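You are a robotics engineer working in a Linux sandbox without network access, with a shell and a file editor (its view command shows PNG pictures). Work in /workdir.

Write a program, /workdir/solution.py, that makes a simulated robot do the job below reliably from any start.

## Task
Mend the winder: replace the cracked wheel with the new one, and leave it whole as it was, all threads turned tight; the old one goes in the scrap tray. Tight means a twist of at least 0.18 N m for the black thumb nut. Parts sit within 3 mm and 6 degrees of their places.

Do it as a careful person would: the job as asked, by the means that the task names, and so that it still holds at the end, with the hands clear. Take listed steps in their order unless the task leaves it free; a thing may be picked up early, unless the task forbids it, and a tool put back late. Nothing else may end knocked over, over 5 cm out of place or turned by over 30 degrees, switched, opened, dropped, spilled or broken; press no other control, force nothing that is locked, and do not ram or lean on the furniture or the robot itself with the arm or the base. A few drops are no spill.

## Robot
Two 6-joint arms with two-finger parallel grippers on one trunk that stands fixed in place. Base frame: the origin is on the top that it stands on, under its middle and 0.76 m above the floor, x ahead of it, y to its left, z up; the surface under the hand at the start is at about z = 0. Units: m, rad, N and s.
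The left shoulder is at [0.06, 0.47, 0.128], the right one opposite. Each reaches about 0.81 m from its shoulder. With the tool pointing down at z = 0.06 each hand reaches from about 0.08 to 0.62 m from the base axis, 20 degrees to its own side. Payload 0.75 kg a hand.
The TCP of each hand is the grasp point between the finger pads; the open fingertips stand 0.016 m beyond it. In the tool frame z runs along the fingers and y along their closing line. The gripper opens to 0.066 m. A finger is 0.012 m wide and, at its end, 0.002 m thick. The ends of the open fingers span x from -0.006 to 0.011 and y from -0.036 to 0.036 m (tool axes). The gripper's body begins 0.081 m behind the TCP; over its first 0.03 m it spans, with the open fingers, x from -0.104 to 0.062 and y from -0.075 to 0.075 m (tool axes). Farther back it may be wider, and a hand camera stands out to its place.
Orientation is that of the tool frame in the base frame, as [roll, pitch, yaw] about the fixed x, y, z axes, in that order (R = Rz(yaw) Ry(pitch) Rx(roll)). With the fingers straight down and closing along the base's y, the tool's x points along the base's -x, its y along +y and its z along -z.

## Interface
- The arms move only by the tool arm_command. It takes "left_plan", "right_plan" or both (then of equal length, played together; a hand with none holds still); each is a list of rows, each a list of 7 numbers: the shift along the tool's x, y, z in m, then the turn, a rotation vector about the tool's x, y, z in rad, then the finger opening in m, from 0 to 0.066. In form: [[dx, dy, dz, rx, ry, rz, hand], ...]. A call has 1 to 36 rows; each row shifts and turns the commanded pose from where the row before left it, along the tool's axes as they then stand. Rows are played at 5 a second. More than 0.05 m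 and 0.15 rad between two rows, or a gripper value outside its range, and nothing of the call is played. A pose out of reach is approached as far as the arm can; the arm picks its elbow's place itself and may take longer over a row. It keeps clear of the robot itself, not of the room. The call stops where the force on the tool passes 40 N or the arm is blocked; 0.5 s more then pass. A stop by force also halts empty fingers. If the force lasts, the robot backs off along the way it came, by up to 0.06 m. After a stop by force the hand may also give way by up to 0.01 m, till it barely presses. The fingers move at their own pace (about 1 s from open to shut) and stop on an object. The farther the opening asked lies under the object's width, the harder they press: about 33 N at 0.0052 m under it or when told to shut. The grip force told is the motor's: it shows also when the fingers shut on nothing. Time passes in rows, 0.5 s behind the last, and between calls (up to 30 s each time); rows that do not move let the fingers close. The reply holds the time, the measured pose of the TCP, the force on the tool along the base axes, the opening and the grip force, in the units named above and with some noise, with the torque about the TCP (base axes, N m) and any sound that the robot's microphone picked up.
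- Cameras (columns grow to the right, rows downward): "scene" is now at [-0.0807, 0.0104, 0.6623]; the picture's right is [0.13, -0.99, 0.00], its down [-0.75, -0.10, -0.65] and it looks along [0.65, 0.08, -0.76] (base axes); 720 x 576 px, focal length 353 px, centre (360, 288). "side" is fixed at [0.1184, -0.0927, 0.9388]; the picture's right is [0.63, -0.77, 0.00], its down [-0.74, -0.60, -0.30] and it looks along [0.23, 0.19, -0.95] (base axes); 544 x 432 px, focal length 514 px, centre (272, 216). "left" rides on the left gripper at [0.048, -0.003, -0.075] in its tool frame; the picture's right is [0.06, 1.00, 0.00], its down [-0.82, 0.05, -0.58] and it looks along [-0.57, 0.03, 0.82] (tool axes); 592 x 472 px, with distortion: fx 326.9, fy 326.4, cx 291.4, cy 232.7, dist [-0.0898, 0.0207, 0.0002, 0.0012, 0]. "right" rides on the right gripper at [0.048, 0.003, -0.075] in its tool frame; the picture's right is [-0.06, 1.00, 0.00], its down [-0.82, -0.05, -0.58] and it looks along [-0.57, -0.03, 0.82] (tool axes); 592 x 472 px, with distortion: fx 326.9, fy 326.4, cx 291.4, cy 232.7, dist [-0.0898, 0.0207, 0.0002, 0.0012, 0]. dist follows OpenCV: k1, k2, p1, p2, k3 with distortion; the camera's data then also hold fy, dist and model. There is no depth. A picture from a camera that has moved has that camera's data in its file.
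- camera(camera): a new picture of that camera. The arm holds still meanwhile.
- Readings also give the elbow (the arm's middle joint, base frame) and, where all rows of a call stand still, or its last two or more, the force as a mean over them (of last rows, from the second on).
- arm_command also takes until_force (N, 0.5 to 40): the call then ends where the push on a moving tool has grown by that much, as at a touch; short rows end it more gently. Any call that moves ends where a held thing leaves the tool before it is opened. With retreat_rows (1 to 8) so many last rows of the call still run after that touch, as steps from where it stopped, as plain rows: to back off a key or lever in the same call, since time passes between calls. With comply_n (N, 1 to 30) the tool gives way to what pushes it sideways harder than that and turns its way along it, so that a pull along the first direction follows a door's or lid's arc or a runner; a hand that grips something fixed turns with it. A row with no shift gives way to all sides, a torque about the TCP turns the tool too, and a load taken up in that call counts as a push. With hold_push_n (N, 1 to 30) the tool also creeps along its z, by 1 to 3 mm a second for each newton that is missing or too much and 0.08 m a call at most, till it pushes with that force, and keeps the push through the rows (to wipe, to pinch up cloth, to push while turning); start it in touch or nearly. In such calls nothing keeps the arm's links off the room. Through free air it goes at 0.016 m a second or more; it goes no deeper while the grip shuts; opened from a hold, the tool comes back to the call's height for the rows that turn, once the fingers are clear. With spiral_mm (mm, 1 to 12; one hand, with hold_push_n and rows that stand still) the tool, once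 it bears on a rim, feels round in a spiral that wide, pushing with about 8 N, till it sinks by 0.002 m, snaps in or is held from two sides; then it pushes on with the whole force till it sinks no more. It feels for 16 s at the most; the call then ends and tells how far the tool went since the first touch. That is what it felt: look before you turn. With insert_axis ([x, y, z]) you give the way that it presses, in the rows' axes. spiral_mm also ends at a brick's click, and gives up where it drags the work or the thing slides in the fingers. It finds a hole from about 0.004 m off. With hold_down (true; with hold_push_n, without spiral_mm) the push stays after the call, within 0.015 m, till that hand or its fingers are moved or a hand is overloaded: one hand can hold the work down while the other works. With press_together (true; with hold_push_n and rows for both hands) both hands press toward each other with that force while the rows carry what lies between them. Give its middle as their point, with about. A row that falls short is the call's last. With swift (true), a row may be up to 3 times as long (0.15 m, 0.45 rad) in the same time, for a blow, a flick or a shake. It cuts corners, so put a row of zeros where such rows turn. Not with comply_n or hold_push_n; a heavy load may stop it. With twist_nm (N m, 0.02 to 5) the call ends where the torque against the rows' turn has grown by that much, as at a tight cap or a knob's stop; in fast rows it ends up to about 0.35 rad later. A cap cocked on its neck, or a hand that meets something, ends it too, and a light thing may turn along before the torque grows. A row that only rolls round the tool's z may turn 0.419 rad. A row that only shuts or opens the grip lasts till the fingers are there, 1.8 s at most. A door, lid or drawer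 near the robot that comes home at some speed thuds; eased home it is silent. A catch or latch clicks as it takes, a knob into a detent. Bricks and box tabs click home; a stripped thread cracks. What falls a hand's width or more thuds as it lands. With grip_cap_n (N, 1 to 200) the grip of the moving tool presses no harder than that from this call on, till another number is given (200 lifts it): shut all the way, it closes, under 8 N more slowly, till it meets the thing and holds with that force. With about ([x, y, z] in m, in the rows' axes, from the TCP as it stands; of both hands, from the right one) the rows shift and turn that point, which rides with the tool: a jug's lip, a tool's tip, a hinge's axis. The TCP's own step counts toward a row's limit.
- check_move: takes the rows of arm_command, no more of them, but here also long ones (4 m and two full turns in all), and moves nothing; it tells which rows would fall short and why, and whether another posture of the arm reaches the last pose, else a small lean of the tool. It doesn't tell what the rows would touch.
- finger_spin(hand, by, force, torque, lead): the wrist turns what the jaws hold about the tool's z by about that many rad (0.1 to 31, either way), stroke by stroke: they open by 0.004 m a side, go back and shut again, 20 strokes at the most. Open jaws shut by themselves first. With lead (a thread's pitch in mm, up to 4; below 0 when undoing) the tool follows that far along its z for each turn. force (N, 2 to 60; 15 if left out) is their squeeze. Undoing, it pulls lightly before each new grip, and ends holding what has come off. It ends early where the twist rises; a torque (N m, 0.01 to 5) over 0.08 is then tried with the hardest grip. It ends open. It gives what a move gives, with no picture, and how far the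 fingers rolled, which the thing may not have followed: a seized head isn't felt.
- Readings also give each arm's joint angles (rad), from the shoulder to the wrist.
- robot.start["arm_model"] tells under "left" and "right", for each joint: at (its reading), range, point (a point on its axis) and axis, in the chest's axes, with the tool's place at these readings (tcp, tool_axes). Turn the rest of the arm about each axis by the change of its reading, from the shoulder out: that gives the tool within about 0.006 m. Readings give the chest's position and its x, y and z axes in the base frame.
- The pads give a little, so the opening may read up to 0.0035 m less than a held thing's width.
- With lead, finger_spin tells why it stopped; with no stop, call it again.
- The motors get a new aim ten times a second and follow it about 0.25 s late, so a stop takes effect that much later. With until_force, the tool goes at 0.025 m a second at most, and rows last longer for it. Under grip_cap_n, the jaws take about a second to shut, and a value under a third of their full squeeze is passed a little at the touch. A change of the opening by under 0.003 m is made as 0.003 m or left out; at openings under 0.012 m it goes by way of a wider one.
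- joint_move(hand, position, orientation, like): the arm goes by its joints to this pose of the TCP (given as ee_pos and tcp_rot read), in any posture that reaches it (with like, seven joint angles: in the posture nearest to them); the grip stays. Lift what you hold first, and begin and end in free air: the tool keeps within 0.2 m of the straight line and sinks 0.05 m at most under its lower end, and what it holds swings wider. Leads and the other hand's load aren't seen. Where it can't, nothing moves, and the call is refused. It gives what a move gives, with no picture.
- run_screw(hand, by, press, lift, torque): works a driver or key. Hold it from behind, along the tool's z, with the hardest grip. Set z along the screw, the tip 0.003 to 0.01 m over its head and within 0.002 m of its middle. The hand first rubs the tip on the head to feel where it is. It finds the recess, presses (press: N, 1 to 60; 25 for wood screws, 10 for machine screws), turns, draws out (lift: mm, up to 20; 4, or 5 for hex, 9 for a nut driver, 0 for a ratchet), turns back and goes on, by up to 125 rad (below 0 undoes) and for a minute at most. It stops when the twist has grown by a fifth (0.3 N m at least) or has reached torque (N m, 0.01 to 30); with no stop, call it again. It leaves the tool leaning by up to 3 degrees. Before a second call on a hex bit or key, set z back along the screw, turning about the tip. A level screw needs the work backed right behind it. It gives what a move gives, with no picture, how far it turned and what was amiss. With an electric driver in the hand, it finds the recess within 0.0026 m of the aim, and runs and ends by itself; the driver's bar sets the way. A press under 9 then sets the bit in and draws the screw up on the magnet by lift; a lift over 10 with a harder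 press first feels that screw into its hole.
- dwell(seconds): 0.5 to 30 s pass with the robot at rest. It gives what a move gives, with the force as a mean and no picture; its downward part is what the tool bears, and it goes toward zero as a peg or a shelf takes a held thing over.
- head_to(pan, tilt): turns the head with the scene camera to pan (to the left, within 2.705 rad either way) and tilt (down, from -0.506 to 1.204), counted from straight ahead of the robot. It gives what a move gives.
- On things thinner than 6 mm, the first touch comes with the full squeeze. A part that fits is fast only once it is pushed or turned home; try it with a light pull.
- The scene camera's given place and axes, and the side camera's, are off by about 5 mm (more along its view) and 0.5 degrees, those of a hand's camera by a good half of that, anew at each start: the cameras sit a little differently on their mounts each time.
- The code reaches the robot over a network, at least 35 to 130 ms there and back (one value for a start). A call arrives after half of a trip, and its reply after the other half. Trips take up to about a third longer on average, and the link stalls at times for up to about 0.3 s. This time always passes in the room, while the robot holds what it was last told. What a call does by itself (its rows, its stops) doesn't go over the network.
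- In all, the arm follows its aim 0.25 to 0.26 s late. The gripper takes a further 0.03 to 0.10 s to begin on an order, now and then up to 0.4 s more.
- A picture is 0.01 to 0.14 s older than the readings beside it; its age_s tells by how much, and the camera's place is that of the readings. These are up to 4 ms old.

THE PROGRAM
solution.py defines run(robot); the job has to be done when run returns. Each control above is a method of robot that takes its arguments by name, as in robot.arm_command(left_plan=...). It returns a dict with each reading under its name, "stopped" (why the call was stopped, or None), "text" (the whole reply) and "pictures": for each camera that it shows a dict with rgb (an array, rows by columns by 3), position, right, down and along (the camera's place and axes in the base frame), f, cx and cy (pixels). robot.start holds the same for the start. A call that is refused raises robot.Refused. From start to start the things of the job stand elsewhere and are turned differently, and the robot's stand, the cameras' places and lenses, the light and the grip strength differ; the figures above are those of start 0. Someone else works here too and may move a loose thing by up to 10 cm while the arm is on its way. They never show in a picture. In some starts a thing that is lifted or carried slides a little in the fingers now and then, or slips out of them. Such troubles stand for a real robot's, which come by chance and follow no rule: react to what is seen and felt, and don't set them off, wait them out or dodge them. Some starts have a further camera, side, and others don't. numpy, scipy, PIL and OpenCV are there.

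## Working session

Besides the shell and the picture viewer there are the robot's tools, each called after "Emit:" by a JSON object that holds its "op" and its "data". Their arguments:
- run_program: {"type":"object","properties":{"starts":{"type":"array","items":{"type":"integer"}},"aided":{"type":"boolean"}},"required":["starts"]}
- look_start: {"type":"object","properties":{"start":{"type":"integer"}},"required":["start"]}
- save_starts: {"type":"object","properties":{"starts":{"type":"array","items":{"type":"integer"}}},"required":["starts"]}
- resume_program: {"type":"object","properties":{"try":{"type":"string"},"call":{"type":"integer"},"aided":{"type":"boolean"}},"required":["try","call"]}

Start 0 reads:
t: 0.0
left_ee_pos: [0.3318, 0.1263, 0.2612]
left_tcp_rot: [3.131, -0.007, 3.14]
left_contact_force: [0.0, 0.7, -0.4]
left_ft_torque: [0.0, 0.0, -0.02]
left_finger_gap: 0.066
left_finger_force: 0.0
left_joint angles: [0.902, 0.309, 0.0, 1.044, 0.0, 1.801, 0.899]
left_elbow: [0.152, 0.354, 0.3958]
right_ee_pos: [0.3292, -0.131, 0.2697]
right_tcp_rot: [-3.131, -0.009, -3.14]
right_contact_force: [-0.7, -0.3, -0.3]
right_ft_torque: [0.0, -0.01, 0.01]
right_finger_gap: 0.066
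right_finger_force: 0.0
right_joint angles: [0.901, 0.295, 0.0, 1.033, 0.0, 1.827, 0.897]
right_elbow: [0.1501, -0.357, 0.3979]
chest position: [0.0001, 0.0, 0.128]
chest axes: [[1.0, -0.0002, 0.0], [0.0002, 1.0, 0.0], [0.0, 0.0, 1.0]]
head pan, tilt: [0.129, 0.86]
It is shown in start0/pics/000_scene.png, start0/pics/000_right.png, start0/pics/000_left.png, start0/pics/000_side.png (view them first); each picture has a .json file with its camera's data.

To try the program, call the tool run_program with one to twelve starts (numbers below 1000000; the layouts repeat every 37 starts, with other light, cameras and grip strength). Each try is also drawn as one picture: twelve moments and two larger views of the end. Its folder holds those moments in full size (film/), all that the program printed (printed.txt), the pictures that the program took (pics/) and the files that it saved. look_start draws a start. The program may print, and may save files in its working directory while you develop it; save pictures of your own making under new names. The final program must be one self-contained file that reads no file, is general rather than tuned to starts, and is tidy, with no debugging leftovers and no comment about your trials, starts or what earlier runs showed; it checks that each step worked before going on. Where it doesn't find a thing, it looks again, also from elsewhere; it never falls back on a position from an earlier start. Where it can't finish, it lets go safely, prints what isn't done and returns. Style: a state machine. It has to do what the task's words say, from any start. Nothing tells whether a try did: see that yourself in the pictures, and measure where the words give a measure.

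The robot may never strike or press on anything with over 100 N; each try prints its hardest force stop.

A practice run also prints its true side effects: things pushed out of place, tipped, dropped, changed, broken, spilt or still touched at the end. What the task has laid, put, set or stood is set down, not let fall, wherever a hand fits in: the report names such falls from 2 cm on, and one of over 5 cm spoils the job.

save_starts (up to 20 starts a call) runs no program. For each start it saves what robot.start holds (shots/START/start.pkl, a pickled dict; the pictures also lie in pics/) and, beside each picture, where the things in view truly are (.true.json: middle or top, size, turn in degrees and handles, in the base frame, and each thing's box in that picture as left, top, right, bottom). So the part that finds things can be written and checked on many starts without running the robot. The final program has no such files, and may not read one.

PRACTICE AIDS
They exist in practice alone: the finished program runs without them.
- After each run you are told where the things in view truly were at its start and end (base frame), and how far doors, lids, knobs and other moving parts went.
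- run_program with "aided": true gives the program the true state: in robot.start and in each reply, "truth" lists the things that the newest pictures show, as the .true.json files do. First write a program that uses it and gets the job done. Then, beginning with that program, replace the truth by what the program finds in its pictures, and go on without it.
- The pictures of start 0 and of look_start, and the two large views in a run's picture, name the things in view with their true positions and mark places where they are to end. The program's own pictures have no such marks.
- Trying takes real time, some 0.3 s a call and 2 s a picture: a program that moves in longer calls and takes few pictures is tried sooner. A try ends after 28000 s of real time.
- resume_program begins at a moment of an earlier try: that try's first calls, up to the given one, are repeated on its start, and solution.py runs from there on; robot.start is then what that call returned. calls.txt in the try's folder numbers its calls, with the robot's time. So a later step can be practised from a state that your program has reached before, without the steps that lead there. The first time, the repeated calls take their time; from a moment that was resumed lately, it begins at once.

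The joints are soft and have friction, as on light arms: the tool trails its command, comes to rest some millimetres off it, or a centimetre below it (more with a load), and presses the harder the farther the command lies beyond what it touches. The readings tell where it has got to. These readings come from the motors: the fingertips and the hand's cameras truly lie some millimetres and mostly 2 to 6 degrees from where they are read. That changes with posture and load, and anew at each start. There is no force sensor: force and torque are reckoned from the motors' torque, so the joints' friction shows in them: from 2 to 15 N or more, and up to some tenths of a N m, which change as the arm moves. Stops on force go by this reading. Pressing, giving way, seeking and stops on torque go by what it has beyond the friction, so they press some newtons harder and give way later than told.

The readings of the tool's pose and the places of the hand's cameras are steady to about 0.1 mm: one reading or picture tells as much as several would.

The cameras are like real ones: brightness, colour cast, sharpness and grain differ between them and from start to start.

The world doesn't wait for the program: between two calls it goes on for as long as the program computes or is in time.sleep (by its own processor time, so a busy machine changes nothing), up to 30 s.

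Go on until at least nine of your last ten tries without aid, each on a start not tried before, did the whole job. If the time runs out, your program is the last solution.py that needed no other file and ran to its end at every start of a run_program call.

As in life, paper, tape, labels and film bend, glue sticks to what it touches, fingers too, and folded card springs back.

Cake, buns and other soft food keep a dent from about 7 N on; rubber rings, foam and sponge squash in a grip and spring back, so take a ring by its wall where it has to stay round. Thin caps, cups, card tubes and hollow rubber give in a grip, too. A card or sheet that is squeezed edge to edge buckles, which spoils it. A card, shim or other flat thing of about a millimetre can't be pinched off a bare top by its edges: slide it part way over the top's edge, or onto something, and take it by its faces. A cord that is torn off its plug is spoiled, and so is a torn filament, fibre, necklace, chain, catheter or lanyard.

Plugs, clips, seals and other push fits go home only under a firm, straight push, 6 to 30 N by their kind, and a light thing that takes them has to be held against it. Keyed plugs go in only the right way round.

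```bash
cd /workdir; ls -laR . | head -60; cat start0/pics/*.json; nproc; free -g; python3 -c "import cv2, scipy, numpy; print(cv2.__version__, scipy.__version__, numpy.__version__)"
```

```text
.:
total 16
drwxr-xr-x  4 agent agent 4096 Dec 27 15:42 .
drwxr-xr-x 22 root  root  4096 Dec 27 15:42 ..
drwxr-xr-x  2 agent agent 4096 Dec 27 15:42 pics
drwxr-xr-x  3 agent agent 4096 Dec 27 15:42 start0

./pics:
total 8
drwxr-xr-x 2 agent agent 4096 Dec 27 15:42 .
drwxr-xr-x 4 agent agent 4096 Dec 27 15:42 ..

./start0:
total 12
drwxr-xr-x 3 agent agent 4096 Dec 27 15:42 .
drwxr-xr-x 4 agent agent 4096 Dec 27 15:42 ..
drwxr-xr-x 2 agent agent 4096 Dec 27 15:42 pics

./start0/pics:
total 1640
drwxr-xr-x 2 agent agent   4096 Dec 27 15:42 .
drwxr-xr-x 3 agent agent   4096 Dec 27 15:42 ..
-rw-r--r-- 1 agent agent    274 Jan  1  1970 000_left.json
-rw-r--r-- 1 agent agent 421475 Jan  1  1970 000_left.png
-rw-r--r-- 1 agent agent    279 Jan  1  1970 000_right.json
-rw-r--r-- 1 agent agent 373458 Jan  1  1970 000_right.png
-rw-r--r-- 1 agent agent    198 Jan  1  1970 000_scene.json
-rw-r--r-- 1 agent agent 480775 Jan  1  1970 000_scene.png
-rw-r--r-- 1 agent agent    198 Jan  1  1970 000_side.json
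-rw-r--r-- 1 agent agent 368985 Jan  1  1970 000_side.png
{"position": [0.2841, 0.1228, 0.3366], "right": [-0.0569, 0.9983, 0.0106], "down": [0.8209, 0.0407, 0.5695], "along": [0.5682, 0.0412, -0.8219], "f": 326.9, "cx": 291.4, "cy": 232.7, "fy": 326.4, "dist": [-0.0898, 0.0207, 0.0002, 0.0012, 0], "model": "radial", "age_s": 0.1}{"position": [0.2813, -0.1282, 0.3443], "right": [0.0591, 0.9982, -0.0111], "down": [0.8217, -0.0423, 0.5683], "along": [0.5669, -0.0428, -0.8227], "f": 326.9, "cx": 291.4, "cy": 232.7, "fy": 326.4, "dist": [-0.0898, 0.0207, 0.0002, 0.0012, 0], "model": "radial", "age_s": 0.112}{"position": [-0.0807, 0.0104, 0.6623], "right": [0.1293, -0.9916, 0.0], "down": [-0.7519, -0.098, -0.6519], "along": [0.6464, 0.0843, -0.7583], "f": 352.9, "cx": 360.0, "cy": 288.0, "age_s": 0.113}{"position": [0.1184, -0.0927, 0.9388], "right": [0.6334, -0.7738, 0.0], "down": [-0.7374, -0.6036, -0.3032], "along": [0.2346, 0.192, -0.9529], "f": 514.2, "cx": 272.0, "cy": 216.0, "age_s": 0.113}2
               total        used        free      shared  buff/cache   available
Mem:               3           0           3           0           0           3
Swap:              0           0           0
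4.12.0 1.16.1 2.3.5
```

View /workdir/start0/pics/000_scene.png

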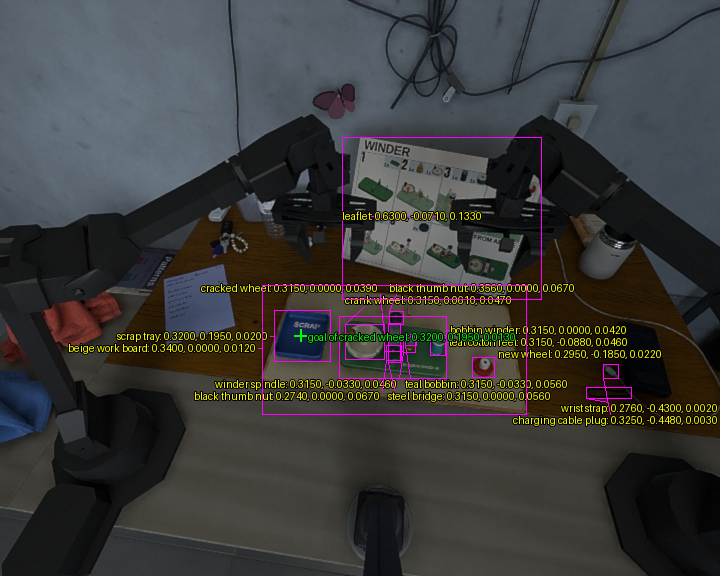

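View /workdir/start0/pics/000_right.png

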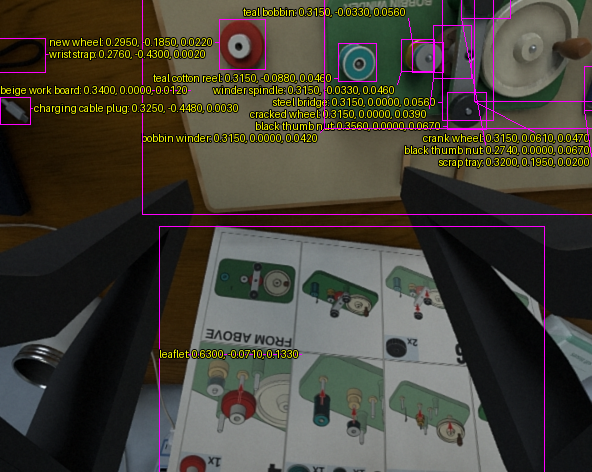

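View /workdir/start0/pics/000_left.png

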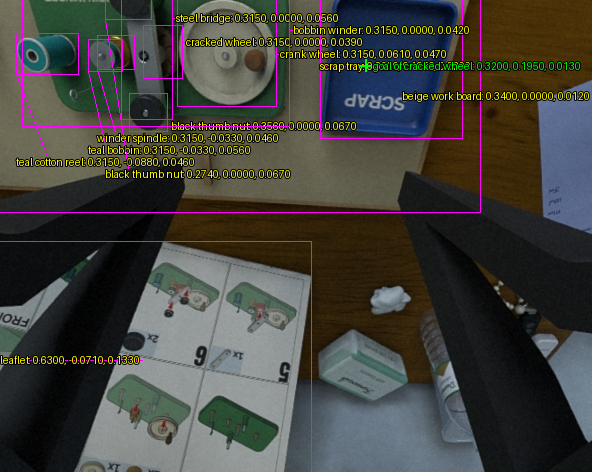

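View /workdir/start0/pics/000_side.png

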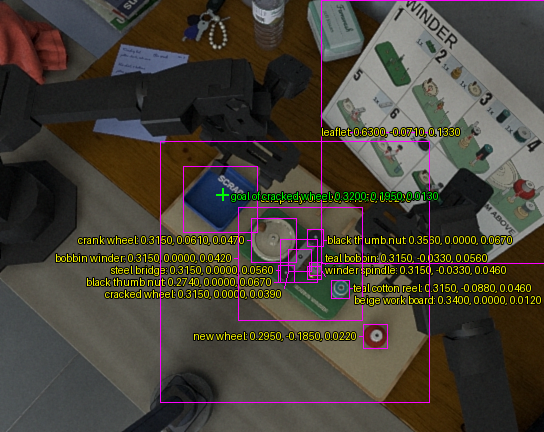

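Emit:
{"op": "save_starts", "data": {"starts": [0,1,2,3,4,5,6,7,8,9,10,11,12,13,14,15,16,17,18,19]}}

```text
shots/0: start.pkl, pics/000_scene.true.json, pics/000_right.true.json, pics/000_left.true.json, pics/000_side.true.json
shots/1: start.pkl, pics/000_scene.true.json, pics/000_right.true.json, pics/000_left.true.json, pics/000_side.true.json
shots/2: start.pkl, pics/000_scene.true.json, pics/000_right.true.json, pics/000_left.true.json, pics/000_side.true.json
shots/3: start.pkl, pics/000_scene.true.json, pics/000_right.true.json, pics/000_left.true.json, pics/000_side.true.json
shots/4: start.pkl, pics/000_scene.true.json, pics/000_right.true.json, pics/000_left.true.json, pics/000_side.true.json
shots/5: start.pkl, pics/000_scene.true.json, pics/000_right.true.json, pics/000_left.true.json, pics/000_side.true.json
shots/6: start.pkl, pics/000_scene.true.json, pics/000_right.true.json, pics/000_left.true.json, pics/000_side.true.json
shots/7: start.pkl, pics/000_scene.true.json, pics/000_right.true.json, pics/000_left.true.json, pics/000_side.true.json
shots/8: start.pkl, pics/000_scene.true.json, pics/000_right.true.json, pics/000_left.true.json, pics/000_side.true.json
shots/9: start.pkl, pics/000_scene.true.json, pics/000_right.true.json, pics/000_left.true.json, pics/000_side.true.json
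shots/10: start.pkl, pics/000_scene.true.json, pics/000_right.true.json, pics/000_left.true.json, pics/000_side.true.json
shots/11: start.pkl, pics/000_scene.true.json, pics/000_right.true.json, pics/000_left.true.json, pics/000_side.true.json
shots/12: start.pkl, pics/000_scene.true.json, pics/000_right.true.json, pics/000_left.true.json, pics/000_side.true.json
shots/13: start.pkl, pics/000_scene.true.json, pics/000_right.true.json, pics/000_left.true.json, pics/000_side.true.json
shots/14: start.pkl, pics/000_scene.true.json, pics/000_right.true.json, pics/000_left.true.json, pics/000_side.true.json
shots/15: start.pkl, pics/000_scene.true.json, pics/000_right.true.json, pics/000_left.true.json, pics/000_side.true.json
shots/16: start.pkl, pics/000_scene.true.json, pics/000_right.true.json, pics/000_left.true.json, pics/000_side.true.json
shots/17: start.pkl, pics/000_scene.true.json, pics/000_right.true.json, pics/000_left.true.json, pics/000_side.true.json
shots/18: start.pkl, pics/000_scene.true.json, pics/000_right.true.json, pics/000_left.true.json, pics/000_side.true.json
shots/19: start.pkl, pics/000_scene.true.json, pics/000_right.true.json, pics/000_left.true.json, pics/000_side.true.json
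```

Emit:
{"op": "save_starts", "data": {"starts": [20,21,22,23,24,25,26,27,28,29,30,31,32,33,34,35,36]}}

```text
shots/20: start.pkl, pics/000_scene.true.json, pics/000_right.true.json, pics/000_left.true.json, pics/000_side.true.json
shots/21: start.pkl, pics/000_scene.true.json, pics/000_right.true.json, pics/000_left.true.json, pics/000_side.true.json
shots/22: start.pkl, pics/000_scene.true.json, pics/000_right.true.json, pics/000_left.true.json, pics/000_side.true.json
shots/23: start.pkl, pics/000_scene.true.json, pics/000_right.true.json, pics/000_left.true.json, pics/000_side.true.json
shots/24: start.pkl, pics/000_scene.true.json, pics/000_right.true.json, pics/000_left.true.json, pics/000_side.true.json
shots/25: start.pkl, pics/000_scene.true.json, pics/000_right.true.json, pics/000_left.true.json, pics/000_side.true.json
shots/26: start.pkl, pics/000_scene.true.json, pics/000_right.true.json, pics/000_left.true.json, pics/000_side.true.json
shots/27: start.pkl, pics/000_scene.true.json, pics/000_right.true.json, pics/000_left.true.json, pics/000_side.true.json
shots/28: start.pkl, pics/000_scene.true.json, pics/000_right.true.json, pics/000_left.true.json, pics/000_side.true.json
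shots/29: start.pkl, pics/000_scene.true.json, pics/000_right.true.json, pics/000_left.true.json, pics/000_side.true.json
shots/30: start.pkl, pics/000_scene.true.json, pics/000_right.true.json, pics/000_left.true.json, pics/000_side.true.json
shots/31: start.pkl, pics/000_scene.true.json, pics/000_right.true.json, pics/000_left.true.json, pics/000_side.true.json
shots/32: start.pkl, pics/000_scene.true.json, pics/000_right.true.json, pics/000_left.true.json, pics/000_side.true.json
shots/33: start.pkl, pics/000_scene.true.json, pics/000_right.true.json, pics/000_left.true.json, pics/000_side.true.json
shots/34: start.pkl, pics/000_scene.true.json, pics/000_right.true.json, pics/000_left.true.json, pics/000_side.true.json
shots/35: start.pkl, pics/000_scene.true.json, pics/000_right.true.json, pics/000_left.true.json, pics/000_side.true.json
shots/36: start.pkl, pics/000_scene.true.json, pics/000_right.true.json, pics/000_left.true.json, pics/000_side.true.json
```

```bash
cd /workdir; ls shots/0 shots/0/pics; cat shots/0/pics/000_scene.true.json; python3 -c "
import pickle,numpy as np
s=pickle.load(open('shots/0/start.pkl','rb'))
for k,v in s.items():
    if k=='pictures':
        for c,p in v.items(): print(c,{a:(b if a!='rgb' else b.shape) for a,b in p.items()})
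    else: print(k,':',repr(v))
"
```

```text
shots/0:
pics
start.pkl

shots/0/pics:
000_left.json
000_left.png
000_left.true.json
000_right.json
000_right.png
000_right.true.json
000_scene.json
000_scene.png
000_scene.true.json
000_side.json
000_side.png
000_side.true.json
{"time_s": 0.0, "things": [{"name": "crank wheel", "centre": [0.315, 0.061, 0.047], "size": [0.08, 0.08, 0.041], "yaw": -90.0, "tilt": 0, "foot_top_z": [0.026, 0.067], "box": [345, 324, 384, 359]}, {"name": "winder spindle", "centre": [0.315, -0.033, 0.046], "size": [0.024, 0.023, 0.04], "yaw": -90.0, "tilt": 0, "foot_top_z": [0.026, 0.066], "box": [403, 336, 415, 352]}, {"name": "teal bobbin", "centre": [0.315, -0.033, 0.056], "size": [0.02, 0.019, 0.012], "yaw": -90.0, "tilt": 0, "foot_top_z": [0.05, 0.062], "box": [405, 334, 416, 345]}, {"name": "teal cotton reel", "centre": [0.315, -0.088, 0.046], "size": [0.025, 0.024, 0.04], "yaw": -90.0, "tilt": 0, "foot_top_z": [0.026, 0.066], "box": [430, 335, 445, 355]}, {"name": "new wheel", "centre": [0.295, -0.185, 0.022], "size": [0.04, 0.039, 0.025], "yaw": -90.0, "tilt": 0, "foot_top_z": [0.009, 0.034], "box": [472, 357, 494, 377]}, {"name": "steel bridge", "centre": [0.315, 0.0, 0.056], "size": [0.02, 0.106, 0.008], "yaw": -90.0, "tilt": 0, "foot_top_z": [0.052, 0.06], "box": [388, 323, 400, 362]}, {"name": "black thumb nut", "centre": [0.274, 0.0, 0.067], "size": [0.027, 0.026, 0.014], "yaw": -90.0, "tilt": 0, "foot_top_z": [0.06, 0.074], "box": [386, 345, 401, 360]}, {"name": "black thumb nut", "centre": [0.356, 0.0, 0.067], "size": [0.027, 0.026, 0.014], "yaw": -90.0, "tilt": 0, "foot_top_z": [0.06, 0.074], "box": [389, 311, 403, 324]}, {"name": "cracked wheel", "centre": [0.315, 0.0, 0.039], "size": [0.04, 0.039, 0.025], "yaw": -90.0, "tilt": 0, "foot_top_z":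 [0.026, 0.051], "box": [384, 336, 403, 351]}, {"name": "scrap tray", "top": [0.32, 0.195, 0.013], "size": [0.094, 0.104], "yaw": -90.0}, {"name": "scrap tray", "centre": [0.32, 0.195, 0.02], "size": [0.1, 0.11, 0.022], "yaw": -90.0, "tilt": 0, "foot_top_z": [0.009, 0.031], "box": [274, 310, 330, 361]}, {"name": "bobbin winder", "centre": [0.315, 0.0, 0.042], "size": [0.22, 0.112, 0.065], "yaw": -90.0, "tilt": 0, "foot_top_z": [0.009, 0.074], "box": [339, 316, 446, 378]}, {"name": "beige work board", "centre": [0.34, 0.0, 0.012], "size": [0.52, 0.26, 0.023], "yaw": -90.0, "tilt": 0, "foot_top_z": [0.0, 0.023], "box": [262, 285, 526, 414]}, {"name": "leaflet", "centre": [0.63, -0.071, 0.133], "size": [0.42, 0.193, 0.265], "yaw": -103.0, "tilt": 0, "foot_top_z": [0.0, 0.265], "box": [342, 137, 541, 299]}, {"name": "wrist strap", "centre": [0.276, -0.43, 0.002], "corners": [[0.291, -0.466, 0.002], [0.274, -0.388, 0.002], [0.266, -0.39, 0.002], [0.277, -0.468, 0.002]], "top_z": 0.002, "box": [586, 387, 631, 398]}, {"name": "charging cable plug", "centre": [0.325, -0.448, 0.003], "size": [0.011, 0.006, 0.03], "yaw": -54.0, "tilt": 90, "foot_top_z": [0.0, 0.006], "box": [603, 364, 618, 378]}]}stopped : None
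text : 't: 0.0\nleft_ee_pos: [0.3318, 0.1263, 0.2612]\nleft_tcp_rot: [3.131, -0.007, 3.14]\nleft_contact_force: [0.0, 0.7, -0.4]\nleft_ft_torque: [0.0, 0.0, -0.02]\nleft_finger_gap: 0.066\nleft_finger_force: 0.0\nleft_joint angles: [0.902, 0.309, 0.0, 1.044, 0.0, 1.801, 0.899]\nleft_elbow: [0.152, 0.354, 0.3958]\nright_ee_pos: [0.3292, -0.131, 0.2697]\nright_tcp_rot: [-3.131, -0.009, -3.14]\nright_contact_force: [-0.7, -0.3, -0.3]\nright_ft_torque: [0.0, -0.01, 0.01]\nright_finger_gap: 0.066\nright_finger_force: 0.0\nright_joint angles: [0.901, 0.295, 0.0, 1.033, 0.0, 1.827, 0.897]\nright_elbow: [0.1501, -0.357, 0.3979]\nchest position: [0.0001, 0.0, 0.128]\nchest axes: [[1.0, -0.0002, 0.0], [0.0002, 1.0, 0.0], [0.0, 0.0, 1.0]]\nhead pan, tilt: [0.129, 0.86]'
t : 0.0
left_ee_pos : [0.3318, 0.1263, 0.2612]
left_tcp_rot : [3.131, -0.007, 3.14]
left_contact_force : [0.0, 0.7, -0.4]
left_ft_torque : [0.0, 0.0, -0.02]
left_finger_gap : 0.066
left_finger_force : 0.0
left_joint angles : [0.902, 0.309, 0.0, 1.044, 0.0, 1.801, 0.899]
left_elbow : [0.152, 0.354, 0.3958]
right_ee_pos : [0.3292, -0.131, 0.2697]
right_tcp_rot : [-3.131, -0.009, -3.14]
right_contact_force : [-0.7, -0.3, -0.3]
right_ft_torque : [0.0, -0.01, 0.01]
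right_finger_gap : 0.066
right_finger_force : 0.0
right_joint angles : [0.901, 0.295, 0.0, 1.033, 0.0, 1.827, 0.897]
right_elbow : [0.1501, -0.357, 0.3979]
chest position : [0.0001, 0.0, 0.128]
chest axes : [[1.0, -0.0002, 0.0], [0.0002, 1.0, 0.0], [0.0, 0.0, 1.0]]
head pan, tilt : [0.129, 0.86]
scene {'position': array([-0.0807,  0.0104,  0.6623]), 'right': array([ 0.1293, -0.9916,  0.    ]), 'down': array([-0.7519, -0.098 , -0.6519]), 'along': array([ 0.6464,  0.0843, -0.7583]), 'f': 352.9, 'cx': 360.0, 'cy': 288.0, 'age_s': 0.113, 'rgb': (576, 720, 3)}
right {'position': array([ 0.2813, -0.1282,  0.3443]), 'right': array([ 0.0591,  0.9982, -0.0111]), 'down': array([ 0.8217, -0.0423,  0.5683]), 'along': array([ 0.5669, -0.0428, -0.8227]), 'f': 326.9, 'cx': 291.4, 'cy': 232.7, 'fy': 326.4, 'dist': array([-0.0898,  0.0207,  0.0002,  0.0012,  0.    ]), 'model': 'radial', 'age_s': 0.112, 'rgb': (472, 592, 3)}
left {'position': array([0.2841, 0.1228, 0.3366]), 'right': array([-0.0569,  0.9983,  0.0106]), 'down': array([0.8209, 0.0407, 0.5695]), 'along': array([ 0.5682,  0.0412, -0.8219]), 'f': 326.9, 'cx': 291.4, 'cy': 232.7, 'fy': 326.4, 'dist': array([-0.0898,  0.0207,  0.0002,  0.0012,  0.    ]), 'model': 'radial', 'age_s': 0.1, 'rgb': (472, 592, 3)}
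side {'position': array([ 0.1184, -0.0927,  0.9388]), 'right': array([ 0.6334, -0.7738,  0.    ]), 'down': array([-0.7374, -0.6036, -0.3032]), 'along': array([ 0.2346,  0.192 , -0.9529]), 'f': 514.2, 'cx': 272.0, 'cy': 216.0, 'age_s': 0.113, 'rgb': (432, 544, 3)}
arm_model : {'left': {'at': [0.90216, 0.3084, 0.0, 1.04371, -0.00035, 1.80188, 0.89937], 'range': [[-3.05433, 3.05433], [-1.81514, 1.22173], [0.0, 0.0], [0.03491, 3.10669], [-3.05433, 3.05433], [-1.8326, 2.19911], [-3.05433, 3.05433]], 'point': [[0.06, 0.47, -0.048], [0.06, 0.47, 0.0], [0.06, 0.47, 0.0], [0.1516, 0.354, 0.2678], [0.2726, 0.2008, 0.3112], [0.3332, 0.1242, 0.3329], [0.3324, 0.1253, 0.2281]], 'axis': [[0.0, 0.0, -1.0], [0.7847, 0.6199, 0.0], [0.0, 0.0, 0.0], [0.7847, 0.6199, 0.0], [-0.6051, 0.766, -0.2169], [0.7846, 0.62, 0.0004], [0.0074, -0.01, 0.9999]], 'slides': [False, False, False, False, False, False, False], 'tcp': [0.3318, 0.1262, 0.1331], 'tool_axes': [[-1.0, 0.0019, 0.0066], [0.002, 0.9999, 0.01], [-0.0066, 0.01, -0.9999]]}, 'right': {'at': [0.89972, 0.29566, 0.0, 1.03323, 0.00052, 1.82666, 0.8978], 'range': [[-3.05433, 3.05433], [-1.81514, 1.22173], [0.0, 0.0], [0.03491, 3.10669], [-3.05433, 3.05433], [-1.8326, 2.19911], [-3.05433, 3.05433]], 'point': [[0.06, -0.47, -0.048], [0.06, -0.47, 0.0], [0.06, -0.47, 0.0], [0.1498, -0.3569, 0.2697], [0.2705, -0.2048, 0.3176], [0.3309, -0.1288, 0.3415], [0.3299, -0.1299, 0.2368]], 'axis': [[0.0, 0.0, 1.0], [-0.7832, 0.6218, 0.0], [0.0, 0.0, 0.0], [-0.7832, 0.6218, 0.0], [0.6037, 0.7604, 0.2395], [-0.7833, 0.6217, 0.0005], [-0.0091, -0.0107, -0.9999]], 'slides': [False, False, False, False, False, False, False], 'tcp': [0.3291, -0.1309, 0.1418], 'tool_axes': [[-1.0, -0.0013, 0.0084], [-0.0014, 0.9999, -0.0107], [-0.0083, -0.0107, -0.9999]]}}
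```

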